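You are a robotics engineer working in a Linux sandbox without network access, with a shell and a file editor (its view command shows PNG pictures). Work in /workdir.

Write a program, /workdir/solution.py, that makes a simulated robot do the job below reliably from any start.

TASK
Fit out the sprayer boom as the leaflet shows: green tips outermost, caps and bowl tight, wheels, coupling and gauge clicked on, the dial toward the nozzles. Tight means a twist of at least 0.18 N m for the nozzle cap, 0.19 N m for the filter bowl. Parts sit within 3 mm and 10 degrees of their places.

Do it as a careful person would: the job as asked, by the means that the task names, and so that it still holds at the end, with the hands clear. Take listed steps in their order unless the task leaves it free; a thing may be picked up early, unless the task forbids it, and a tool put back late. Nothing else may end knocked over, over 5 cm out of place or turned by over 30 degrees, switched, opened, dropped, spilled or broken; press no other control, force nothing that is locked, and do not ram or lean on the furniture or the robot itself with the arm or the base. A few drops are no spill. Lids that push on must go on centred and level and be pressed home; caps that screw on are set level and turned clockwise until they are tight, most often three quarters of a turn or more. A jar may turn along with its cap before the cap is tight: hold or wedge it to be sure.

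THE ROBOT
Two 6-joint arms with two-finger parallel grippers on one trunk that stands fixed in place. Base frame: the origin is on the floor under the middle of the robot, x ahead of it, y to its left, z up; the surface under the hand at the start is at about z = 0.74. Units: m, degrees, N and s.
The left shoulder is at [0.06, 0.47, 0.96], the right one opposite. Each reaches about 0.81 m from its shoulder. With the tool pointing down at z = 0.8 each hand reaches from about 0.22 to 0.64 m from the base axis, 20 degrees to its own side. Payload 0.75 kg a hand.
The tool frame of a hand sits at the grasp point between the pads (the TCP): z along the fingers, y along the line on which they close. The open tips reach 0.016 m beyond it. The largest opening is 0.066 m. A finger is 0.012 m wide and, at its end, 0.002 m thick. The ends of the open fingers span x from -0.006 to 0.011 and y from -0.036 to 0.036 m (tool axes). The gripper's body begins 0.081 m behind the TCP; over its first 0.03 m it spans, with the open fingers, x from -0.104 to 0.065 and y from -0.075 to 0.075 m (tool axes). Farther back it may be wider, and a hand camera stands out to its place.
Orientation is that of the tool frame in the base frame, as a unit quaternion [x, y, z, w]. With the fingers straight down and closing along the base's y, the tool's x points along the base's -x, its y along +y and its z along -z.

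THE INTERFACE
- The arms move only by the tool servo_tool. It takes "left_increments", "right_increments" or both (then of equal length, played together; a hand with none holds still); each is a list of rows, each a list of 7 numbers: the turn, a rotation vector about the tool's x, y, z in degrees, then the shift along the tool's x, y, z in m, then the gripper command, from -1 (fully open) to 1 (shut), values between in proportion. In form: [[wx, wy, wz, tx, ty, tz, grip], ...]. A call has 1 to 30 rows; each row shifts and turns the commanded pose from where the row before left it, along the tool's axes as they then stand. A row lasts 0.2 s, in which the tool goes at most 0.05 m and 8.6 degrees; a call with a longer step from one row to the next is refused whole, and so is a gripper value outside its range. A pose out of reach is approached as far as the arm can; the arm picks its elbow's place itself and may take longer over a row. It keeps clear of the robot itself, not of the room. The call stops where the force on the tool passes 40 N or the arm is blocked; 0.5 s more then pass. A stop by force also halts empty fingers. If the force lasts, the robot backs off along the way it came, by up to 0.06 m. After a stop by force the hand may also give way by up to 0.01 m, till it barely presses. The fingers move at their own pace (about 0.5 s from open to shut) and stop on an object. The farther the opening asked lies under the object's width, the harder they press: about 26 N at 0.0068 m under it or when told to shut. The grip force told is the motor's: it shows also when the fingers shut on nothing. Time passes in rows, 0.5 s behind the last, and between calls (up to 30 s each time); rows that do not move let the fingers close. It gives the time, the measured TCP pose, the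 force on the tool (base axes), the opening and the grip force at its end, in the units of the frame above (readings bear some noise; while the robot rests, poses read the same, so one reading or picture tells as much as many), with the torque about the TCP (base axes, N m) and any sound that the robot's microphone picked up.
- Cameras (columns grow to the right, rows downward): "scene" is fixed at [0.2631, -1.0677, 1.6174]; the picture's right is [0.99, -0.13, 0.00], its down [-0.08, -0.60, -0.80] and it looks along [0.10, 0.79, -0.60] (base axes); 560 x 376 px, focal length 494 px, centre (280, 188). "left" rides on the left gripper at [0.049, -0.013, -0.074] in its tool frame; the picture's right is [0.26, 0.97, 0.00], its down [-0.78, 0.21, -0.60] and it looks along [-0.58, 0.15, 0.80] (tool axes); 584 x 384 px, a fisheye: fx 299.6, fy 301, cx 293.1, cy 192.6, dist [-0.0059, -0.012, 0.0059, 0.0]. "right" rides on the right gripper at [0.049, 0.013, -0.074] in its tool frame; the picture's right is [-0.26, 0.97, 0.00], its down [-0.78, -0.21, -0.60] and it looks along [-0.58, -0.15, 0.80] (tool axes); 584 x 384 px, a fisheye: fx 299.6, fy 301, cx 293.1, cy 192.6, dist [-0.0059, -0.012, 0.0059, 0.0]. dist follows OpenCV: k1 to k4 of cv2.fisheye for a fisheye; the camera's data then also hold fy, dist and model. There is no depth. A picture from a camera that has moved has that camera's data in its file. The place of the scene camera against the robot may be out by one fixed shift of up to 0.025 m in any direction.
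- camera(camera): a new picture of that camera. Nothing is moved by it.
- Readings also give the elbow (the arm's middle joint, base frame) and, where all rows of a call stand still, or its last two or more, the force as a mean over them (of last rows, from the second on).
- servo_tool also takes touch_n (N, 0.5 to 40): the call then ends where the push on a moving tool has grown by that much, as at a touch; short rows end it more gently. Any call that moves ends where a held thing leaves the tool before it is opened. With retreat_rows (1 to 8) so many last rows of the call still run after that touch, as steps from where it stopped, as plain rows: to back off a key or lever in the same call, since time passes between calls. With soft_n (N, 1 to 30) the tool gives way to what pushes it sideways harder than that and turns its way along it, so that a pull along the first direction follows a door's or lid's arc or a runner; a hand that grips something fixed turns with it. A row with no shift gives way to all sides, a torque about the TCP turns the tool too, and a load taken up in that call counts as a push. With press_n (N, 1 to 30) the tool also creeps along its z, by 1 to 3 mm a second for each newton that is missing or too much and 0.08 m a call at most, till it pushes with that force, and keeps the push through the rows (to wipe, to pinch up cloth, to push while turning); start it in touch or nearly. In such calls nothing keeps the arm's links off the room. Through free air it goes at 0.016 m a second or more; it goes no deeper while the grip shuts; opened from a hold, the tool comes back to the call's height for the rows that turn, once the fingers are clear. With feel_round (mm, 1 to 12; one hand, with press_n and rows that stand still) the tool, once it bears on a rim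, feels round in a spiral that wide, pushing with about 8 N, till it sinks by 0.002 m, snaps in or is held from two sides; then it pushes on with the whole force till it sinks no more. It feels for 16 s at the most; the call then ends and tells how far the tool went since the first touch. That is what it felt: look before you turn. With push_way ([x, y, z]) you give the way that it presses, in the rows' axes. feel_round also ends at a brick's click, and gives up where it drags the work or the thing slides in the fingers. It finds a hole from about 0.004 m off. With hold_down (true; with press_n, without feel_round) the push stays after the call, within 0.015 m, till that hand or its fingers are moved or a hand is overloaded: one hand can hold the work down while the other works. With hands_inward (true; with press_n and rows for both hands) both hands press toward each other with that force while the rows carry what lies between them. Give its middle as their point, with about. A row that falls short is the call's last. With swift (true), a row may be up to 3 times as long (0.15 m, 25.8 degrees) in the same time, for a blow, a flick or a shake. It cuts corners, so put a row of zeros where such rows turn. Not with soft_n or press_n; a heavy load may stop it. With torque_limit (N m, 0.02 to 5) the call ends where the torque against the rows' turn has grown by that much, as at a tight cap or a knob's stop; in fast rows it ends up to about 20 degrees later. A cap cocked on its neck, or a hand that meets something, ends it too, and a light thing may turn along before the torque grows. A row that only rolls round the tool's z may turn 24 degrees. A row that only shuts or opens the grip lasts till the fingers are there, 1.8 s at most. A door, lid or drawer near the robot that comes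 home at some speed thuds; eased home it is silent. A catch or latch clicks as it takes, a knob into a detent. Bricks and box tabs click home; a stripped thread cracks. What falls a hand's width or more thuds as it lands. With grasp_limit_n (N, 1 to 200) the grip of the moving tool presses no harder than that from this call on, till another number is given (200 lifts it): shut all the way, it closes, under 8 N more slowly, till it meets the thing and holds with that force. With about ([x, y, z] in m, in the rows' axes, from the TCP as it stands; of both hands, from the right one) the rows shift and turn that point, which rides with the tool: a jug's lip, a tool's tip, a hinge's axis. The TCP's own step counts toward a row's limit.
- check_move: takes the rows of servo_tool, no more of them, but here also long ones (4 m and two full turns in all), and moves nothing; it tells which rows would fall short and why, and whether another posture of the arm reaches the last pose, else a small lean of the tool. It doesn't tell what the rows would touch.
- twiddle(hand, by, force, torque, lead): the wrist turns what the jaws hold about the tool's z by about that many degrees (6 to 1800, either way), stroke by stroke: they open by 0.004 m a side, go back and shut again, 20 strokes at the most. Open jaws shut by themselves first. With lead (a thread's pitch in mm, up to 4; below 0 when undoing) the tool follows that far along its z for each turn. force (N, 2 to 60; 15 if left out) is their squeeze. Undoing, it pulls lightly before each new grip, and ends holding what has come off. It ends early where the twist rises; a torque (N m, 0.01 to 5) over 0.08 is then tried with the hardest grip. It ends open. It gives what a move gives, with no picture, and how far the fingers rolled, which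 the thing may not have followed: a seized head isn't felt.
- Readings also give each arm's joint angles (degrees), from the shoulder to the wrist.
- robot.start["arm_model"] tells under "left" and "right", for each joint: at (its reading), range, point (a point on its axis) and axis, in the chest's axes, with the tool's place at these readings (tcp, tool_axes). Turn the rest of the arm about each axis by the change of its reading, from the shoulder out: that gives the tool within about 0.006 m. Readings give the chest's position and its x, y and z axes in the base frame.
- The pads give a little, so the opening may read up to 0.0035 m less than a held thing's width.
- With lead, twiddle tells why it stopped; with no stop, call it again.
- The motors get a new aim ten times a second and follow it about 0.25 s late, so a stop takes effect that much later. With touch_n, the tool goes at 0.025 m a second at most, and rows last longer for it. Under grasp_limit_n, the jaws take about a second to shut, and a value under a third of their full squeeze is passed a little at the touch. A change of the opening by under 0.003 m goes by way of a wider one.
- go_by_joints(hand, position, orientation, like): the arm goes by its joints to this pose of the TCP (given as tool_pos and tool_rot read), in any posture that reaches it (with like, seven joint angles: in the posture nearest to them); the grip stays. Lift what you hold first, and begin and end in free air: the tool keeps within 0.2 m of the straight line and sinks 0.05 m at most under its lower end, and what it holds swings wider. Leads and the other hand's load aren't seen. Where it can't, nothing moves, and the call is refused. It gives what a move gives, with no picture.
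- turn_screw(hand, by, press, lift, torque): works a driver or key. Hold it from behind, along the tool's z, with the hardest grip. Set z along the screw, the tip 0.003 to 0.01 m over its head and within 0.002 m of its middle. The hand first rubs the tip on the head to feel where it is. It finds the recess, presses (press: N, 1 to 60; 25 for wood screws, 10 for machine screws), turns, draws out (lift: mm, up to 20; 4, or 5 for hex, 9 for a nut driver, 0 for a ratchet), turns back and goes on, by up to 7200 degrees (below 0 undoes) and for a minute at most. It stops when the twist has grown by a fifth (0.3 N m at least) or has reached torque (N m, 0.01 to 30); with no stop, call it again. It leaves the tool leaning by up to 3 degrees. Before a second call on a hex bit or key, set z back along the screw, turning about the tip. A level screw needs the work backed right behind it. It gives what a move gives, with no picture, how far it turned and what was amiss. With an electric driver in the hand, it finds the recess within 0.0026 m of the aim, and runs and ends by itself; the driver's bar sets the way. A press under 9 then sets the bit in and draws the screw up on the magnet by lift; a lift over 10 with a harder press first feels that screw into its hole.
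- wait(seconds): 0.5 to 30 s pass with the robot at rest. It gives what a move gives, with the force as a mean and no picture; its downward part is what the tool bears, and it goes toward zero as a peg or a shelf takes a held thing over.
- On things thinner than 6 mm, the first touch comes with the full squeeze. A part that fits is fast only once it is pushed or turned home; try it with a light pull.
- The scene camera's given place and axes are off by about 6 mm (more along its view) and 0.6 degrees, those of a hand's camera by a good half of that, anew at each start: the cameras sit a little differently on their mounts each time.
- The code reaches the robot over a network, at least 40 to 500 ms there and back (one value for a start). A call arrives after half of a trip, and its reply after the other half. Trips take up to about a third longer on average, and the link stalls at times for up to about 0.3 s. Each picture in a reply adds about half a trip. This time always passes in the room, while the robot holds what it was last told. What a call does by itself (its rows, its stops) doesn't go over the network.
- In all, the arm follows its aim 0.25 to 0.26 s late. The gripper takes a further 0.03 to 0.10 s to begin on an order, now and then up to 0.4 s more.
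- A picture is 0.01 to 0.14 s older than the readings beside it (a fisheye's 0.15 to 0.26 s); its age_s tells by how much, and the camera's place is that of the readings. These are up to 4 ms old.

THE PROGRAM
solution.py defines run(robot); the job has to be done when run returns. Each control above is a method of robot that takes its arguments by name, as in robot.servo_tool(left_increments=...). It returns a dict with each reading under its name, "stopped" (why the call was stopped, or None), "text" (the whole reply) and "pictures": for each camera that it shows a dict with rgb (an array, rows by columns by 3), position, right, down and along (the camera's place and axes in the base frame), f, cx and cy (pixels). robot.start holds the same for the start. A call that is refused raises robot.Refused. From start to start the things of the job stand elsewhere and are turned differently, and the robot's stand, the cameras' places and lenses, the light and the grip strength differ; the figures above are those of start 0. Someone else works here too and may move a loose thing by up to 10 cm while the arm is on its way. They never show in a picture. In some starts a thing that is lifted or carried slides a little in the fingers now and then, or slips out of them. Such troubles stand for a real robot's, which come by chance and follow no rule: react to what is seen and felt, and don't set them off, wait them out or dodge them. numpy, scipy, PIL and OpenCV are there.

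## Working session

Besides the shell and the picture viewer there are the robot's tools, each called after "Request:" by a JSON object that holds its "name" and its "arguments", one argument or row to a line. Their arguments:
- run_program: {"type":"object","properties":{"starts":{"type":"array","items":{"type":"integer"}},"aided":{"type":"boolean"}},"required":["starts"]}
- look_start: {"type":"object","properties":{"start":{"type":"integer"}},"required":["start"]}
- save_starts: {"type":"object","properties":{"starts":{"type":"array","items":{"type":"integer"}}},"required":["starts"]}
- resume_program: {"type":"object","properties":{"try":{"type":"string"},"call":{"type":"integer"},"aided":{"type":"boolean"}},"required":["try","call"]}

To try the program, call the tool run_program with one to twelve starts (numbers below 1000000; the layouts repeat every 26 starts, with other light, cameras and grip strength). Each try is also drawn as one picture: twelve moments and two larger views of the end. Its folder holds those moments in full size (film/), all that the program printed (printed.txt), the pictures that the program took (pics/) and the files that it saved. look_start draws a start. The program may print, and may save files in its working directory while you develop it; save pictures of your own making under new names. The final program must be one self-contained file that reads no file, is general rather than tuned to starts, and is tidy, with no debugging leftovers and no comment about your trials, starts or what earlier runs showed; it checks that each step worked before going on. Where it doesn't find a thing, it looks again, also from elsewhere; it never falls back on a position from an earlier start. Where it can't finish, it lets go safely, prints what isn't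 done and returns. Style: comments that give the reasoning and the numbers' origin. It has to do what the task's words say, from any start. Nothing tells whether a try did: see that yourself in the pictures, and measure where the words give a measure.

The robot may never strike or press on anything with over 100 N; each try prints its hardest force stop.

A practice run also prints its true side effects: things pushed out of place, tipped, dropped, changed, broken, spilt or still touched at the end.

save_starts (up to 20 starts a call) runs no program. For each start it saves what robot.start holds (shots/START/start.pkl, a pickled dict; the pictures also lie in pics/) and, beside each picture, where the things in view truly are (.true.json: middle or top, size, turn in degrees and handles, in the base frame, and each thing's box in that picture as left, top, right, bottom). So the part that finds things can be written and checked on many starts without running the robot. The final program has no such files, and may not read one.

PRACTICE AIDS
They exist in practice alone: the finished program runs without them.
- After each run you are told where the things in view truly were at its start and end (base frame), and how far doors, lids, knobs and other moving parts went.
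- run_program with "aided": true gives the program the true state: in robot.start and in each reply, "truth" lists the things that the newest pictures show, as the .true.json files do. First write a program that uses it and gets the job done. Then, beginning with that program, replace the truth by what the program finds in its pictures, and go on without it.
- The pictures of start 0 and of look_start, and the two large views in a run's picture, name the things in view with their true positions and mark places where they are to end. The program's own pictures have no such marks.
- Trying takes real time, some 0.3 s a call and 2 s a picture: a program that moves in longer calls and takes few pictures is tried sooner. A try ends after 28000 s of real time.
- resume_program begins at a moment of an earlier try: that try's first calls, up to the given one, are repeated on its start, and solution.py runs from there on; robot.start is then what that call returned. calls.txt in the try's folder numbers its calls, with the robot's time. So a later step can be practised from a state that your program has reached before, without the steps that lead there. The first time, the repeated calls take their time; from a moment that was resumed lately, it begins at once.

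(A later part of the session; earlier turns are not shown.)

View /workdir/v/a.png

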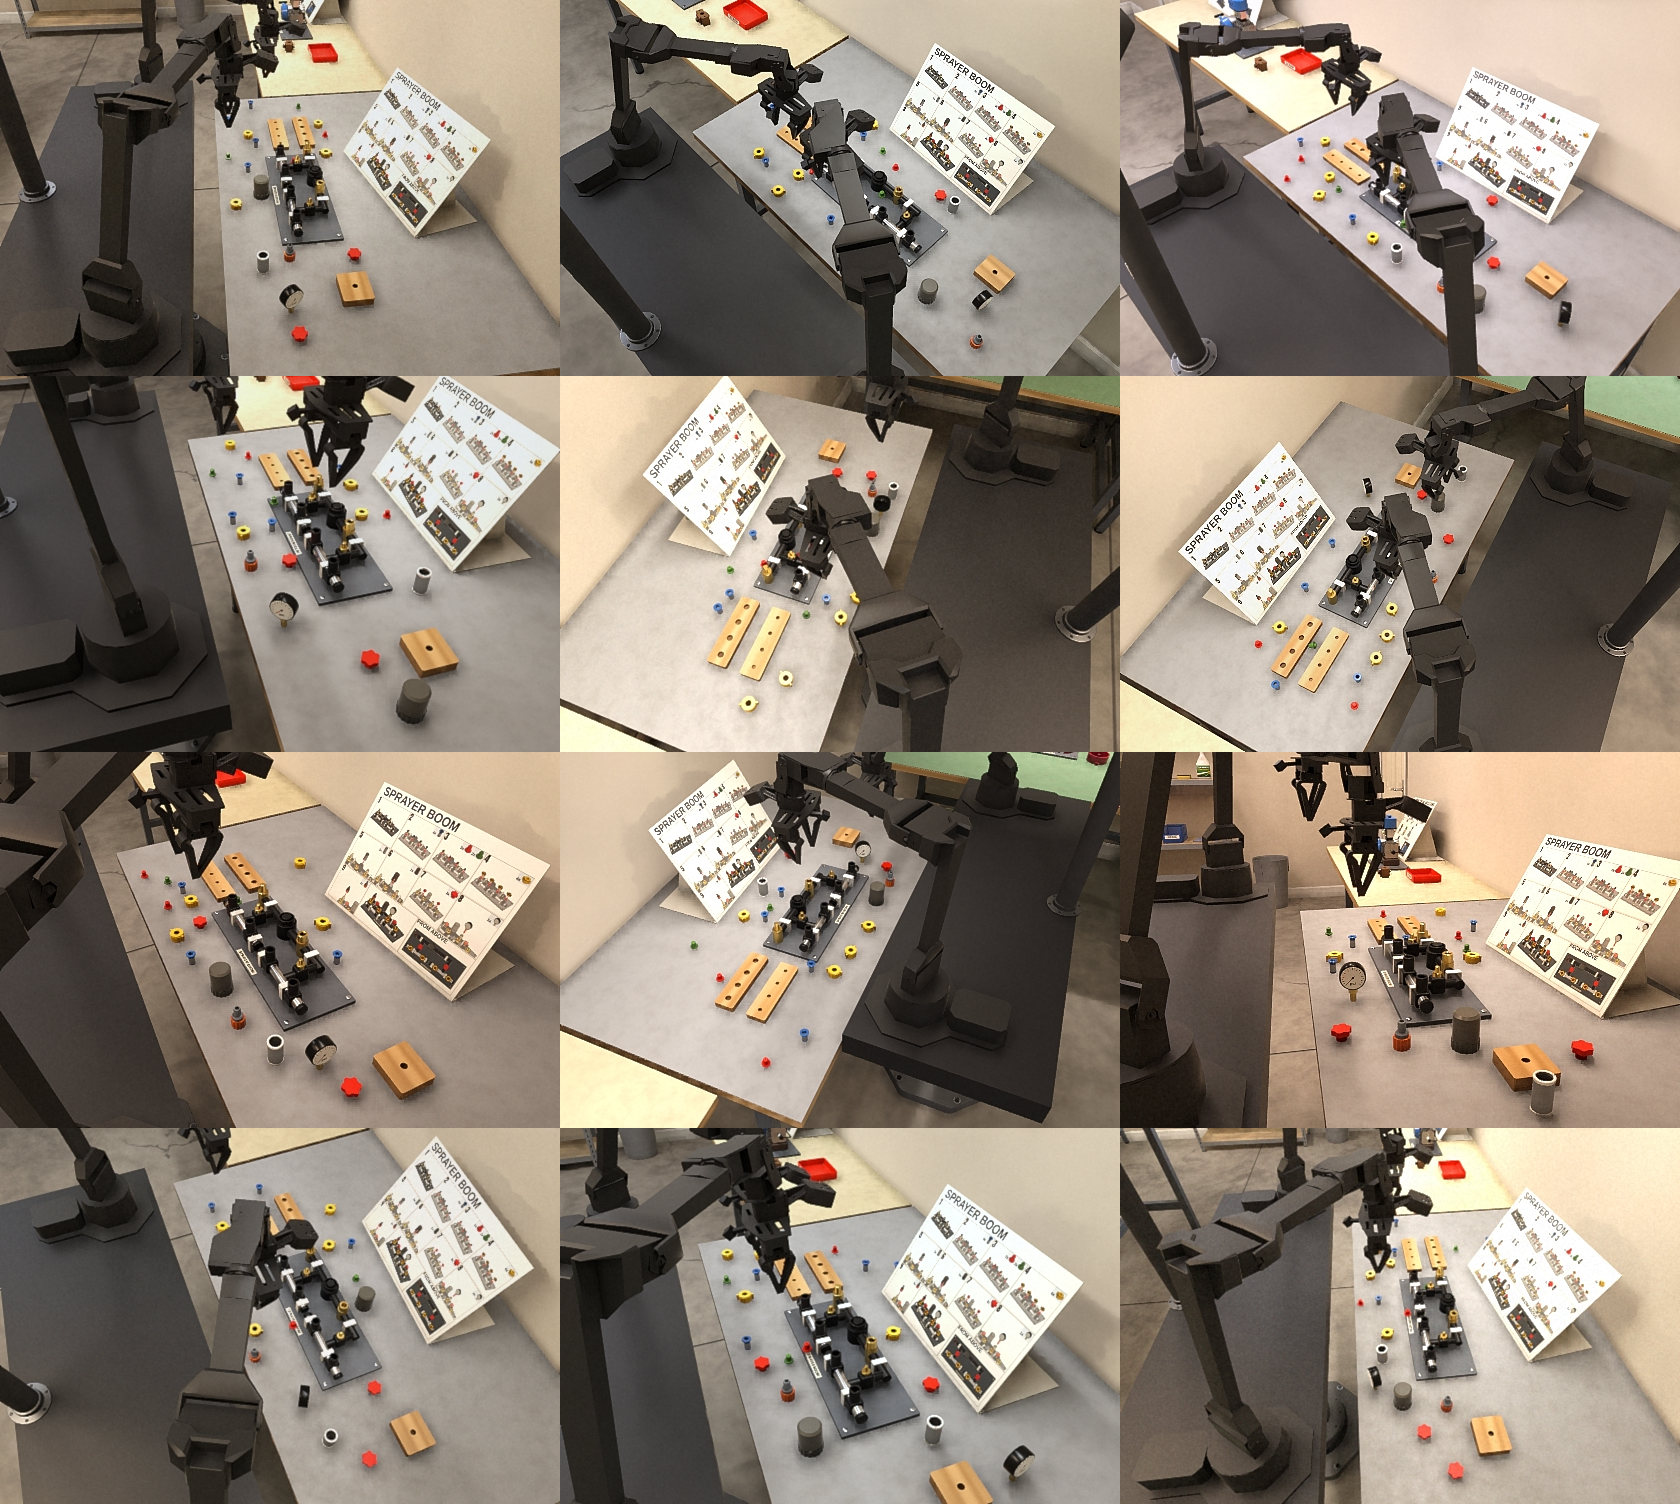

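```bash
cd /workdir; python3 -c "import matplotlib; print(matplotlib.__version__)"; pip list 2>/dev/null; which gcc g++ cc; python3 -c "
import json,cv2,numpy as np
col={'nozzle strainer':(255,100,0),'green spray tip':(0,160,0),'red spray tip':(0,0,255),'filter screen':(150,150,150),'nozzle cap':(0,200,230),'filter bowl':(60,60,60),'valve wheel':(200,0,200),'pressure gauge':(0,0,0)}
im=np.full((700,1400,3),255,np.uint8)
for x in np.arange(0.2,0.8,.1): cv2.line(im,(0,int((.8-x)*1000)),(1400,int((.8-x)*1000)),(220,220,220)); cv2.putText(im,'%.1f'%x,(0,int((.8-x)*1000)),0,.5,0)
for y in np.arange(-.6,.7,.1): cv2.line(im,(int((.7-y)*1000),0),(int((.7-y)*1000),700),(220,220,220)); cv2.putText(im,'%.1f'%y,(int((.7-y)*1000),690),0,.5,0)
for i in range(26):
    T={}
    for c in ['scene','left','right']:
        d=json.load(open(f'shots/{i}/pics/000_{c}.true.json'))
        for t in d['things']: T[(t['name'],tuple(t['centre']))]=t
    for k,t in T.items():
        x,y,z=t['centre']; cv2.circle(im,(int((.7-y)*1000),int((.8-x)*1000)),5,col.get(k[0],(0,120,255)),-1)
        if t['tilt']: cv2.circle(im,(int((.7-y)*1000),int((.8-x)*1000)),10,0,2); print(i,t)
        if t['foot_top_z'][0]>.745: cv2.circle(im,(int((.7-y)*1000),int((.8-x)*1000)),9,(255,0,255),1); print(i,k)
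    import collections
    print(i,dict(collections.Counter(k[0] for k in T)))
cv2.imwrite('v/a.png',im)
"
```

```text
0 ('red spray tip', (0.475, 0.162, 0.761))
0 {'nozzle strainer': 4, 'green spray tip': 2, 'red spray tip': 2, 'filter screen': 1, 'nozzle cap': 4, 'filter bowl': 1, 'valve wheel': 2}
1 ('green spray tip', (0.499, -0.071, 0.761))
1 {'name': 'red spray tip', 'centre': [0.416, 0.136, 0.748], 'size': [0.02, 0.02, 0.022], 'yaw': -121.0, 'tilt': 107, 'foot_top_z': [0.734, 0.763], 'box': [474, 107, 488, 122]}
1 {'nozzle strainer': 4, 'green spray tip': 2, 'red spray tip': 2, 'filter screen': 1, 'nozzle cap': 4, 'filter bowl': 1, 'valve wheel': 2}
2 ('green spray tip', (0.402, 0.034, 0.761))
2 {'nozzle strainer': 4, 'green spray tip': 2, 'red spray tip': 2, 'filter screen': 1, 'nozzle cap': 4, 'filter bowl': 1, 'valve wheel': 2}
3 ('green spray tip', (0.402, -0.02, 0.761))
3 {'nozzle strainer': 4, 'green spray tip': 2, 'red spray tip': 2, 'filter screen': 1, 'nozzle cap': 4, 'filter bowl': 1, 'valve wheel': 2}
4 ('red spray tip', (0.469, -0.005, 0.761))
4 ('red spray tip', (0.549, 0.049, 0.761))
4 {'nozzle strainer': 4, 'green spray tip': 2, 'red spray tip': 2, 'filter screen': 1, 'nozzle cap': 4, 'filter bowl': 1, 'valve wheel': 2}
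5 {'name': 'green spray tip', 'centre': [0.498, 0.326, 0.748], 'size': [0.02, 0.02, 0.022], 'yaw': 63.0, 'tilt': 107, 'foot_top_z': [0.734, 0.763], 'box': [562, 119, 574, 134]}
5 {'nozzle strainer': 4, 'green spray tip': 2, 'red spray tip': 2, 'filter screen': 1, 'nozzle cap': 4, 'filter bowl': 1, 'valve wheel': 2}
6 {'nozzle strainer': 3, 'green spray tip': 2, 'red spray tip': 2, 'filter screen': 1, 'nozzle cap': 4, 'filter bowl': 1, 'valve wheel': 2, 'pressure gauge': 1}
7 {'nozzle strainer': 4, 'green spray tip': 2, 'red spray tip': 2, 'filter screen': 1, 'nozzle cap': 4, 'filter bowl': 1, 'valve wheel': 2}
8 {'nozzle strainer': 4, 'green spray tip': 2, 'red spray tip': 2, 'filter screen': 1, 'nozzle cap': 4, 'filter bowl': 1, 'valve wheel': 2}
9 ('red spray tip', (0.394, 0.006, 0.761))
9 {'nozzle strainer': 4, 'green spray tip': 2, 'red spray tip': 2, 'filter screen': 1, 'nozzle cap': 4, 'filter bowl': 1, 'valve wheel': 2}
10 ('red spray tip', (0.403, -0.038, 0.761))
10 {'nozzle strainer': 4, 'green spray tip': 2, 'red spray tip': 2, 'filter screen': 1, 'nozzle cap': 4, 'filter bowl': 1, 'valve wheel': 2}
11 ('red spray tip', (0.399, -0.051, 0.761))
11 ('green spray tip', (0.473, 0.053, 0.761))
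11 {'nozzle strainer': 4, 'green spray tip': 2, 'red spray tip': 2, 'filter screen': 1, 'nozzle cap': 4, 'filter bowl': 1, 'valve wheel': 2}
12 {'name': 'green spray tip', 'centre': [0.584, 0.018, 0.748], 'size': [0.02, 0.02, 0.022], 'yaw': -91.0, 'tilt': 107, 'foot_top_z': [0.732, 0.765], 'box': [415, 206, 425, 218]}
12 ('red spray tip', (0.487, -0.008, 0.761))
12 {'nozzle strainer': 4, 'green spray tip': 2, 'red spray tip': 2, 'filter screen': 1, 'nozzle cap': 4, 'filter bowl': 1, 'valve wheel': 2}
13 ('red spray tip', (0.473, -0.007, 0.761))
13 {'nozzle strainer': 4, 'green spray tip': 2, 'red spray tip': 2, 'filter screen': 1, 'nozzle cap': 4, 'filter bowl': 1, 'valve wheel': 2}
14 {'nozzle strainer': 4, 'green spray tip': 2, 'red spray tip': 2, 'filter screen': 1, 'nozzle cap': 4, 'filter bowl': 1, 'valve wheel': 2}
15 {'nozzle strainer': 4, 'green spray tip': 2, 'red spray tip': 2, 'filter screen': 1, 'nozzle cap': 4, 'filter bowl': 1, 'valve wheel': 2}
16 ('red spray tip', (0.472, -0.005, 0.761))
16 {'nozzle strainer': 4, 'green spray tip': 2, 'red spray tip': 2, 'filter screen': 1, 'nozzle cap': 4, 'filter bowl': 1, 'valve wheel': 2}
17 ('red spray tip', (0.404, 0.266, 0.761))
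17 {'nozzle strainer': 4, 'green spray tip': 2, 'red spray tip': 2, 'filter screen': 1, 'nozzle cap': 4, 'filter bowl': 1, 'valve wheel': 2}
18 {'name': 'red spray tip', 'centre': [0.486, 0.122, 0.748], 'size': [0.02, 0.02, 0.022], 'yaw': 107.0, 'tilt': 107, 'foot_top_z': [0.732, 0.765], 'box': [507, 122, 524, 141]}
18 {'nozzle strainer': 4, 'green spray tip': 2, 'red spray tip': 2, 'filter screen': 1, 'nozzle cap': 4, 'filter bowl': 1, 'valve wheel': 2}
19 {'nozzle strainer': 4, 'green spray tip': 2, 'red spray tip': 2, 'filter screen': 1, 'nozzle cap': 4, 'filter bowl': 1, 'valve wheel': 2}
20 {'nozzle strainer': 4, 'green spray tip': 2, 'red spray tip': 2, 'filter screen': 1, 'nozzle cap': 4, 'filter bowl': 1, 'valve wheel': 2}
21 {'nozzle strainer': 4, 'green spray tip': 2, 'red spray tip': 2, 'filter screen': 1, 'nozzle cap': 4, 'filter bowl': 1, 'valve wheel': 2}
22 {'nozzle strainer': 4, 'green spray tip': 2, 'red spray tip': 2, 'filter screen': 1, 'nozzle cap': 4, 'filter bowl': 1, 'valve wheel': 2}
23 {'nozzle strainer': 4, 'green spray tip': 2, 'red spray tip': 2, 'filter screen': 1, 'nozzle cap': 4, 'filter bowl': 1, 'valve wheel': 2}
24 {'nozzle strainer': 4, 'green spray tip': 2, 'red spray tip': 2, 'filter screen': 1, 'nozzle cap': 4, 'filter bowl': 1, 'valve wheel': 2}
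25 ('red spray tip', (0.437, 0.045, 0.761))
25 {'nozzle strainer': 4, 'green spray tip': 1, 'red spray tip': 2, 'filter screen': 1, 'nozzle cap': 4, 'filter bowl': 1, 'valve wheel': 2, 'pressure gauge': 1}Traceback (most recent call last):
  File "<string>", line 1, in <module>
    import matplotlib; print(matplotlib.__version__)
    ^^^^^^^^^^^^^^^^^
ModuleNotFoundError: No module named 'matplotlib'
which: no gcc in (/usr/local/sbin:/usr/local/bin:/usr/sbin:/usr/bin:/sbin:/bin)
which: no g++ in (/usr/local/sbin:/usr/local/bin:/usr/sbin:/usr/bin:/sbin:/bin)
which: no cc in (/usr/local/sbin:/usr/local/bin:/usr/sbin:/usr/bin:/sbin:/bin)
```

View /workdir/v/a.png

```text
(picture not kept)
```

```bash
cd /workdir; cat > solution.py <<'E'
import numpy as np, time, pickle
from scipy.spatial.transform import Rotation as Rot
DOWN=np.diag([-1.,1,-1])
def pose(r,h): return np.array(r[h+'_tool_pos']),Rot.from_quat(r[h+'_tool_rot']).as_matrix()
def rows(p0,R0,p1,R1,g,step=.03,turn=6):
    rv=Rot.from_matrix(R0.T@R1).as_rotvec()
    n=int(max(1,np.ceil(np.linalg.norm(p1-p0)/step),np.ceil(np.degrees(np.linalg.norm(rv))/turn)))
    out=[];R=R0
    for i in range(n):
        out.append([*np.degrees(rv/n),*(R.T@(p1-p0)/n),g]); R=R@Rot.from_rotvec(rv/n).as_matrix()
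    return [[float(x) for x in r] for r in out]
def run(robot):
    print([k for k in dir(robot)])
    r=robot.start
    print(r.keys())
    print(r.get('truth'))
    h='right'
    def go(p,R,h='right'):
        nonlocal r
        t=time.time()
        p0,R0=pose(r,h)
        r=robot.servo_tool(**{h+'_increments':rows(p0,R0,np.array(p),R,-1)})
        p1,R1=pose(r,h)
        print('go',p,'err',np.round(p1-p,4),np.round(Rot.from_matrix(R1@R.T).as_rotvec(degrees=True),2),r[h+'_contact_force'],r['time_s'],r['stopped'],list(r['pictures']),time.time()-t)
    for i in range(3):
        r=robot.servo_tool(right_increments=[[0,0,0,0,0,0,-1]]); print(r['right_tool_pos'],r['time_s'],list(r['pictures']))
    print(r['text'])
    def tilt(a,yaw=0): return Rot.from_euler('z',yaw,degrees=True).as_matrix()@Rot.from_euler('y',a,degrees=True).as_matrix()@DOWN
    def pic(c):
        t=time.time(); x=robot.camera(camera=c); print('pic',time.time()-t, x.get('time_s')); return x
    go([.45,-.1,1.0],tilt(-20)); go([.45,-.1,1.0],tilt(-20));go([.45,-.1,1.0],tilt(-20))
    x=pic('right'); print(x['text'], x.keys())
    go([.60,-.1,.95],tilt(-35,10)); pic('right')
    go([.60,.05,.95],tilt(-35,10)); pic('right')
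    go([.63,.1,.90],tilt(-35,10)); pic('right')
    go([.63,.0,.90],tilt(-35,10)); pic('right')
    go([.63,-.1,.90],tilt(-35,10)); pic('right')
    go([.63,-.1,.87],tilt(-15,10)); pic('right')
    go([.63,0,.87],tilt(-15,10)); pic('right')
    go([.63,.1,.87],tilt(-15,10)); pic('right')
    for y in (.14,.05,-.04,-.13):
        go([.53,y,.87],tilt(0)); pic('right')
    for y in (-.13,-.04,.05,.14):
        go([.44,y,.86],tilt(0)); pic('right')
    print(robot.check_move(right_increments=[[0,0,0,0,.3,0,-1]])['text'])
    go([.4,0,1.0],tilt(20)); pic('right')
E
```

```text
(no output)
```

Request:
{"name": "run_program", "arguments": {
  "starts": [0],
  "aided": true
}}

```text
start 0: the program ran to its end; ended at 41 s after 42 calls; force stops 0; side effects: none; picture: runs/004_start0/film.png
truly, at the start (base frame, m): nozzle strainer middle [0.371, 0.285, 0.754], turned -33.0 degrees; green spray tip middle [0.279, 0.227, 0.751], turned 127.0 degrees; nozzle strainer middle [0.287, 0.437, 0.754], turned -31.0 degrees; red spray tip middle [0.604, 0.317, 0.751], turned -126.0 degrees; nozzle strainer middle [0.377, 0.543, 0.754], turned -88.0 degrees; red spray tip middle [0.475, 0.162, 0.761], turned 149.0 degrees; nozzle strainer middle [0.335, 0.153, 0.754], turned 78.0 degrees; green spray tip middle [0.548, 0.52, 0.751], turned 162.0 degrees; filter screen middle [0.338, -0.248, 0.766], turned 43.0 degrees; nozzle cap middle [0.351, 0.348, 0.749], turned 94.0 degrees; nozzle cap middle [0.594, 0.387, 0.749], turned 84.0 degrees; nozzle cap middle [0.289, -0.008, 0.749], turned -55.0 degrees; nozzle cap middle [0.584, 0.208, 0.749], turned 159.0 degrees; filter bowl middle [0.363, 0.035, 0.77], turned -50.0 degrees; valve wheel middle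 [0.56, -0.237, 0.75], turned -8.0 degrees; valve wheel middle [0.392, -0.446, 0.75], turned -69.0 degrees
truly, at the end (base frame, m): nozzle strainer middle [0.371, 0.285, 0.754], turned -33.0 degrees; green spray tip middle [0.279, 0.227, 0.751], turned 127.0 degrees; nozzle strainer middle [0.287, 0.437, 0.754], turned -31.0 degrees; red spray tip middle [0.604, 0.317, 0.751], turned -126.0 degrees; nozzle strainer middle [0.377, 0.543, 0.754], turned -88.0 degrees; red spray tip middle [0.475, 0.162, 0.761], turned 149.0 degrees; nozzle strainer middle [0.335, 0.153, 0.754], turned 78.0 degrees; filter screen middle [0.338, -0.248, 0.766], turned 43.0 degrees; nozzle cap middle [0.351, 0.348, 0.749], turned 94.0 degrees; nozzle cap middle [0.594, 0.387, 0.749], turned 84.0 degrees; nozzle cap middle [0.289, -0.008, 0.749], turned -55.0 degrees; nozzle cap middle [0.584, 0.208, 0.749], turned 159.0 degrees; filter bowl middle [0.363, 0.035, 0.77], turned -50.0 degrees; valve wheel middle [0.56, -0.237, 0.75], turned -8.0 degrees; valve wheel middle [0.392, -0.446, 0.75], turned -69.0 degrees; pressure gauge middle [0.384, -0.376, 0.778], turned 28.0 degrees
.4, 1.0] 12.4 None [] 1.0714788436889648
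pic 1.101797342300415 None
go [0.63, 0.1, 0.9] err [-0.0287 -0.1489  0.0393] [-0.24  0.51  0.17] [1.0, -0.1, -0.7] 14.1 None [] 0.5462496280670166
pic 1.0232319831848145 None
go [0.63, 0.0, 0.9] err [-0.0285 -0.0487  0.0302] [-0.63  0.84  0.17] [0.7, 0.7, -1.6] 15.8 None [] 0.8116505146026611
pic 1.2795376777648926 None
go [0.63, -0.1, 0.9] err [-0.0007  0.0005 -0.0005] [-0.26  0.29 -0.09] [9.4, 7.5, 0.4] 17.8 None [] 1.0646655559539795
pic 1.134462594985962 None
go [0.63, -0.1, 0.87] err [-0.0037  0.0004  0.0288] [  2.84 -11.82   0.13] [-6.6, -4.0, 0.1] 19.8 None [] 0.8026556968688965
pic 1.1010489463806152 None
go [0.63, 0, 0.87] err [-0.003  -0.0987  0.0316] [  3.07 -11.8    0.16] [-3.1, -1.9, 0.3] 21.4 None [] 0.76900315284729
pic 1.2107903957366943 None
go [0.63, 0.1, 0.87] err [-0.0029 -0.1988  0.0316] [  3.07 -11.8    0.16] [-2.7, -1.7, 1.0] 23.1 None [] 0.8249058723449707
pic 1.1602838039398193 None
go [0.53, 0.14, 0.87] err [ 0.0971 -0.2388  0.0315] [  3.36 -26.99   9.85] [-2.7, -1.1, 0.7] 24.7 None [] 0.5606982707977295
pic 1.1049091815948486 None
go [0.53, 0.05, 0.87] err [ 0.0961 -0.1495  0.0308] [  3.13 -26.75   9.84] [-2.8, -1.2, 0.4] 26.4 None [] 0.6073601245880127
pic 1.1063852310180664 None
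go [0.53, -0.04, 0.87] err [ 0.0928 -0.0595  0.0215] [  2.66 -25.69   9.38] [0.1, -0.1, -0.1] 28.0 None [] 0.9489536285400391
pic 1.164672613143921 None
go [0.53, -0.13, 0.87] err [-0.0048  0.0053 -0.002 ] [ 0.11 -0.23  0.8 ] [8.1, 6.4, -0.3] 30.4 None [] 1.0944666862487793
pic 1.966041088104248 None
go [0.44, -0.13, 0.86] err [ 0.0016 -0.0026  0.0036] [-0.23  0.46 -0.46] [5.3, 4.3, -1.9] 32.5 None [] 0.7678215503692627
pic 1.244530439376831 None
go [0.44, -0.04, 0.86] err [-0.0021 -0.0007  0.0096] [ 0.46 -0.69 -0.11] [-5.6, -6.9, -0.7] 34.9 None [] 0.8465280532836914
pic 1.1330335140228271 None
go [0.44, 0.05, 0.86] err [-0.0002 -0.06    0.004 ] [-0.11 -0.23  0.11] [-1.4, -3.2, 0.9] 36.8 None [] 0.6953108310699463
pic 1.2283174991607666 None
go [0.44, 0.14, 0.86] err [ 0.0004 -0.149   0.0056] [ 0.11 -0.46  0.  ] [-2.4, -2.3, 0.3] 38.4 None [] 0.5976502895355225
pic 1.269322156906128 None
right hand would fall short: row 1 (row 1: joint 2 at its end (1 is at the shoulder); short by 0.299 m and 0.0 degrees; no clear posture reaches the last pose from here)
go [0.4, 0, 1.0] err [ 0.0395 -0.01   -0.1343] [-1.100e-01 -2.023e+01  2.000e-02] [-1.7, -2.7, 0.2] 40.5 None [] 0.6576290130615234
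pic 1.1235294342041016 None
```

```bash
cd /workdir; cut -c1-400 runs/004_start0/printed.txt | head -70; ls runs/004_start0 runs/004_start0/pics; head -20 runs/004_start0/calls.txt | cut -c1-300
```

```text
['Refused', '__class__', '__delattr__', '__dict__', '__dir__', '__doc__', '__eq__', '__firstlineno__', '__format__', '__ge__', '__getattr__', '__getattribute__', '__getstate__', '__gt__', '__hash__', '__init__', '__init_subclass__', '__le__', '__lt__', '__module__', '__ne__', '__new__', '__reduce__', '__reduce_ex__', '__repr__', '__setattr__', '__sizeof__', '__static_attributes__', '__str__', '__s
dict_keys(['stopped', 'text', 'time_s', 'left_tool_pos', 'left_tool_rot', 'left_contact_force', 'left_wrist_torque', 'left_width', 'left_grip_force', 'left_joint angles', 'left_elbow', 'right_tool_pos', 'right_tool_rot', 'right_contact_force', 'right_wrist_torque', 'right_width', 'right_grip_force', 'right_joint angles', 'right_elbow', 'chest position', 'chest axes', 'truth', 'pictures', 'arm_mode
[{'name': 'nozzle strainer', 'centre': [0.371, 0.285, 0.754], 'size': [0.021, 0.021, 0.029], 'yaw': -33.0, 'tilt': 0, 'foot_top_z': [0.74, 0.769]}, {'name': 'green spray tip', 'centre': [0.279, 0.227, 0.751], 'size': [0.02, 0.02, 0.022], 'yaw': 127.0, 'tilt': 0, 'foot_top_z': [0.74, 0.762]}, {'name': 'nozzle strainer', 'centre': [0.287, 0.437, 0.754], 'size': [0.021, 0.021, 0.029], 'yaw': -31.0, '
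[0.2789, -0.0723, 1.0663] 0.9 []
[0.2789, -0.0723, 1.0663] 2.0 []
[0.2789, -0.0723, 1.0662] 3.1 []
time_s: 3.1
left_tool_pos: [0.403, 0.2968, 1.0059]
left_tool_rot: [0.002, 1.0, 0.004, -0.008]
left_contact_force: [-1.2, -0.2, -1.3]
left_mean force: [-1.33, 0.42, -0.43]
left_wrist_torque: [0.02, -0.06, -0.02]
left_width: 0.066
left_grip_force: 0.2
left_joint angles: [26.8, 6.3, 0.0, 92.6, 0.0, 82.3, 26.5]
left_elbow: [0.1418, 0.4289, 1.2519]
right_tool_pos: [0.2789, -0.0723, 1.0662]
right_tool_rot: [-0.003, 1.0, -0.009, -0.005]
right_contact_force: [0.5, 1.3, 1.7]
right_mean force: [0.49, 1.34, 1.11]
right_wrist_torque: [-0.08, 0.0, 0.03]
right_width: 0.066
right_grip_force: 0.0
right_joint angles: [61.1, 20.7, 0.0, 60.3, 0.1, 100.1, 60.8]
right_elbow: [0.1379, -0.3281, 1.2192]
right joints allow a turn about the tool's z of: [110.0, -230.0]
chest position: [0.0, -0.0001, 0.96]
chest axes: [[1.0, 0.0, 0.0], [0.0, 1.0, 0.0], [0.0, 0.0, 1.0]]
go [0.45, -0.1, 1.0] err [-0.0018  0.0025  0.004 ] [ 0.6   0.42 -0.13] [-0.5, -0.4, 0.5] 5.4 None [] 1.0294451713562012
go [0.45, -0.1, 1.0] err [ 0.0002  0.     -0.0008] [-0.13 -0.17  0.09] [1.8, 1.3, 1.5] 6.5 None [] 0.6138663291931152
go [0.45, -0.1, 1.0] err [ 0.0002  0.     -0.0011] [-0.13 -0.17  0.09] [0.4, 0.5, 0.8] 7.6 None [] 0.6610078811645508
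pic 1.3998479843139648 None
taken dict_keys(['stopped', 'text', 'taken', 'truth', 'pictures'])
go [0.6, -0.1, 0.95] err [-0.0035 -0.0029 -0.0071] [-0.02  1.15 -0.35] [-6.8, -5.2, -1.3] 10.3 None [] 1.027224063873291
pic 1.1346042156219482 None
go [0.6, 0.05, 0.95] err [ 0.     -0.1    -0.0058] [-0.21  0.55  0.05] [-2.6, -1.4, 1.0] 12.4 None [] 1.0714788436889648
pic 1.101797342300415 None
go [0.63, 0.1, 0.9] err [-0.0287 -0.1489  0.0393] [-0.24  0.51  0.17] [1.0, -0.1, -0.7] 14.1 None [] 0.5462496280670166
pic 1.0232319831848145 None
go [0.63, 0.0, 0.9] err [-0.0285 -0.0487  0.0302] [-0.63  0.84  0.17] [0.7, 0.7, -1.6] 15.8 None [] 0.8116505146026611
pic 1.2795376777648926 None
go [0.63, -0.1, 0.9] err [-0.0007  0.0005 -0.0005] [-0.26  0.29 -0.09] [9.4, 7.5, 0.4] 17.8 None [] 1.0646655559539795
pic 1.134462594985962 None
go [0.63, -0.1, 0.87] err [-0.0037  0.0004  0.0288] [  2.84 -11.82   0.13] [-6.6, -4.0, 0.1] 19.8 None [] 0.8026556968688965
pic 1.1010489463806152 None
go [0.63, 0, 0.87] err [-0.003  -0.0987  0.0316] [  3.07 -11.8    0.16] [-3.1, -1.9, 0.3] 21.4 None [] 0.76900315284729
pic 1.2107903957366943 None
go [0.63, 0.1, 0.87] err [-0.0029 -0.1988  0.0316] [  3.07 -11.8    0.16] [-2.7, -1.7, 1.0] 23.1 None [] 0.8249058723449707
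pic 1.1602838039398193 None
go [0.53, 0.14, 0.87] err [ 0.0971 -0.2388  0.0315] [  3.36 -26.99   9.85] [-2.7, -1.1, 0.7] 24.7 None [] 0.5606982707977295
pic 1.1049091815948486 None
go [0.53, 0.05, 0.87] err [ 0.0961 -0.1495  0.0308] [  3.13 -26.75   9.84] [-2.8, -1.2, 0.4] 26.4 None [] 0.6073601245880127
pic 1.1063852310180664 None
go [0.53, -0.04, 0.87] err [ 0.0928 -0.0595  0.0215] [  2.66 -25.69   9.38] [0.1, -0.1, -0.1] 28.0 None [] 0.9489536285400391
pic 1.164672613143921 None
go [0.53, -0.13, 0.87] err [-0.0048  0.0053 -0.002 ] [ 0.11 -0.23  0.8 ] [8.1, 6.4, -0.3] 30.4 None [] 1.0944666862487793
pic 1.966041088104248 None
go [0.44, -0.13, 0.86] err [ 0.0016 -0.0026  0.0036] [-0.23  0.46 -0.46] [5.3, 4.3, -1.9] 32.5 None [] 0.7678215503692627
pic 1.244530439376831 None
go [0.44, -0.04, 0.86] err [-0.0021 -0.0007  0.0096] [ 0.46 -0.69 -0.11] [-5.6, -6.9, -0.7] 34.9 None [] 0.8465280532836914
pic 1.1330335140228271 None
go [0.44, 0.05, 0.86] err [-0.0002 -0.06    0.004 ] [-0.11 -0.23  0.11] [-1.4, -3.2, 0.9] 36.8 None [] 0.6953108310699463
pic 1.2283174991607666 None
go [0.44, 0.14, 0.86] err [ 0.0004 -0.149   0.0056] [ 0.11 -0.46  0.  ] [-2.4, -2.3, 0.3] 38.4 None [] 0.5976502895355225
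pic 1.269322156906128 None
right hand would fall short: row 1 (row 1: joint 2 at its end (1 is at the shoulder); short by 0.299 m and 0.0 degrees; no clear posture reaches the last pose from here)
go [0.4, 0, 1.0] err [ 0.0395 -0.01   -0.1343] [-1.100e-01 -2.023e+01  2.000e-02] [-1.7, -2.7, 0.2] 40.5 None [] 0.6576290130615234
pic 1.1235294342041016 None
runs/004_start0:
calls.txt
film
film.png
pics
printed.txt
solution.py

runs/004_start0/pics:
000_left.json
000_left.png
000_right.json
000_right.png
000_scene.json
000_scene.png
008_right.json
008_right.png
010_right.json
010_right.png
013_right.json
013_right.png
015_right.json
015_right.png
018_right.json
018_right.png
020_right.json
020_right.png
022_right.json
022_right.png
025_right.json
025_right.png
027_right.json
027_right.png
029_right.json
029_right.png
031_right.json
031_right.png
034_right.json
034_right.png
036_right.json
036_right.png
039_right.json
039_right.png
041_right.json
041_right.png
043_right.json
043_right.png
046_right.json
046_right.png
049_right.json
049_right.png
1 0.9 s servo_tool
2 2.0 s servo_tool
3 3.1 s servo_tool
4 5.4 s servo_tool
5 6.5 s servo_tool
6 7.6 s servo_tool
7 8.1 s camera
8 10.3 s servo_tool
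9 10.7 s camera
10 12.4 s servo_tool
11 12.9 s camera
12 14.1 s servo_tool
13 14.5 s camera
14 15.8 s servo_tool
15 16.1 s camera
16 17.8 s servo_tool
17 18.2 s camera
18 19.8 s servo_tool
19 20.2 s camera
20 21.4 s servo_tool
```

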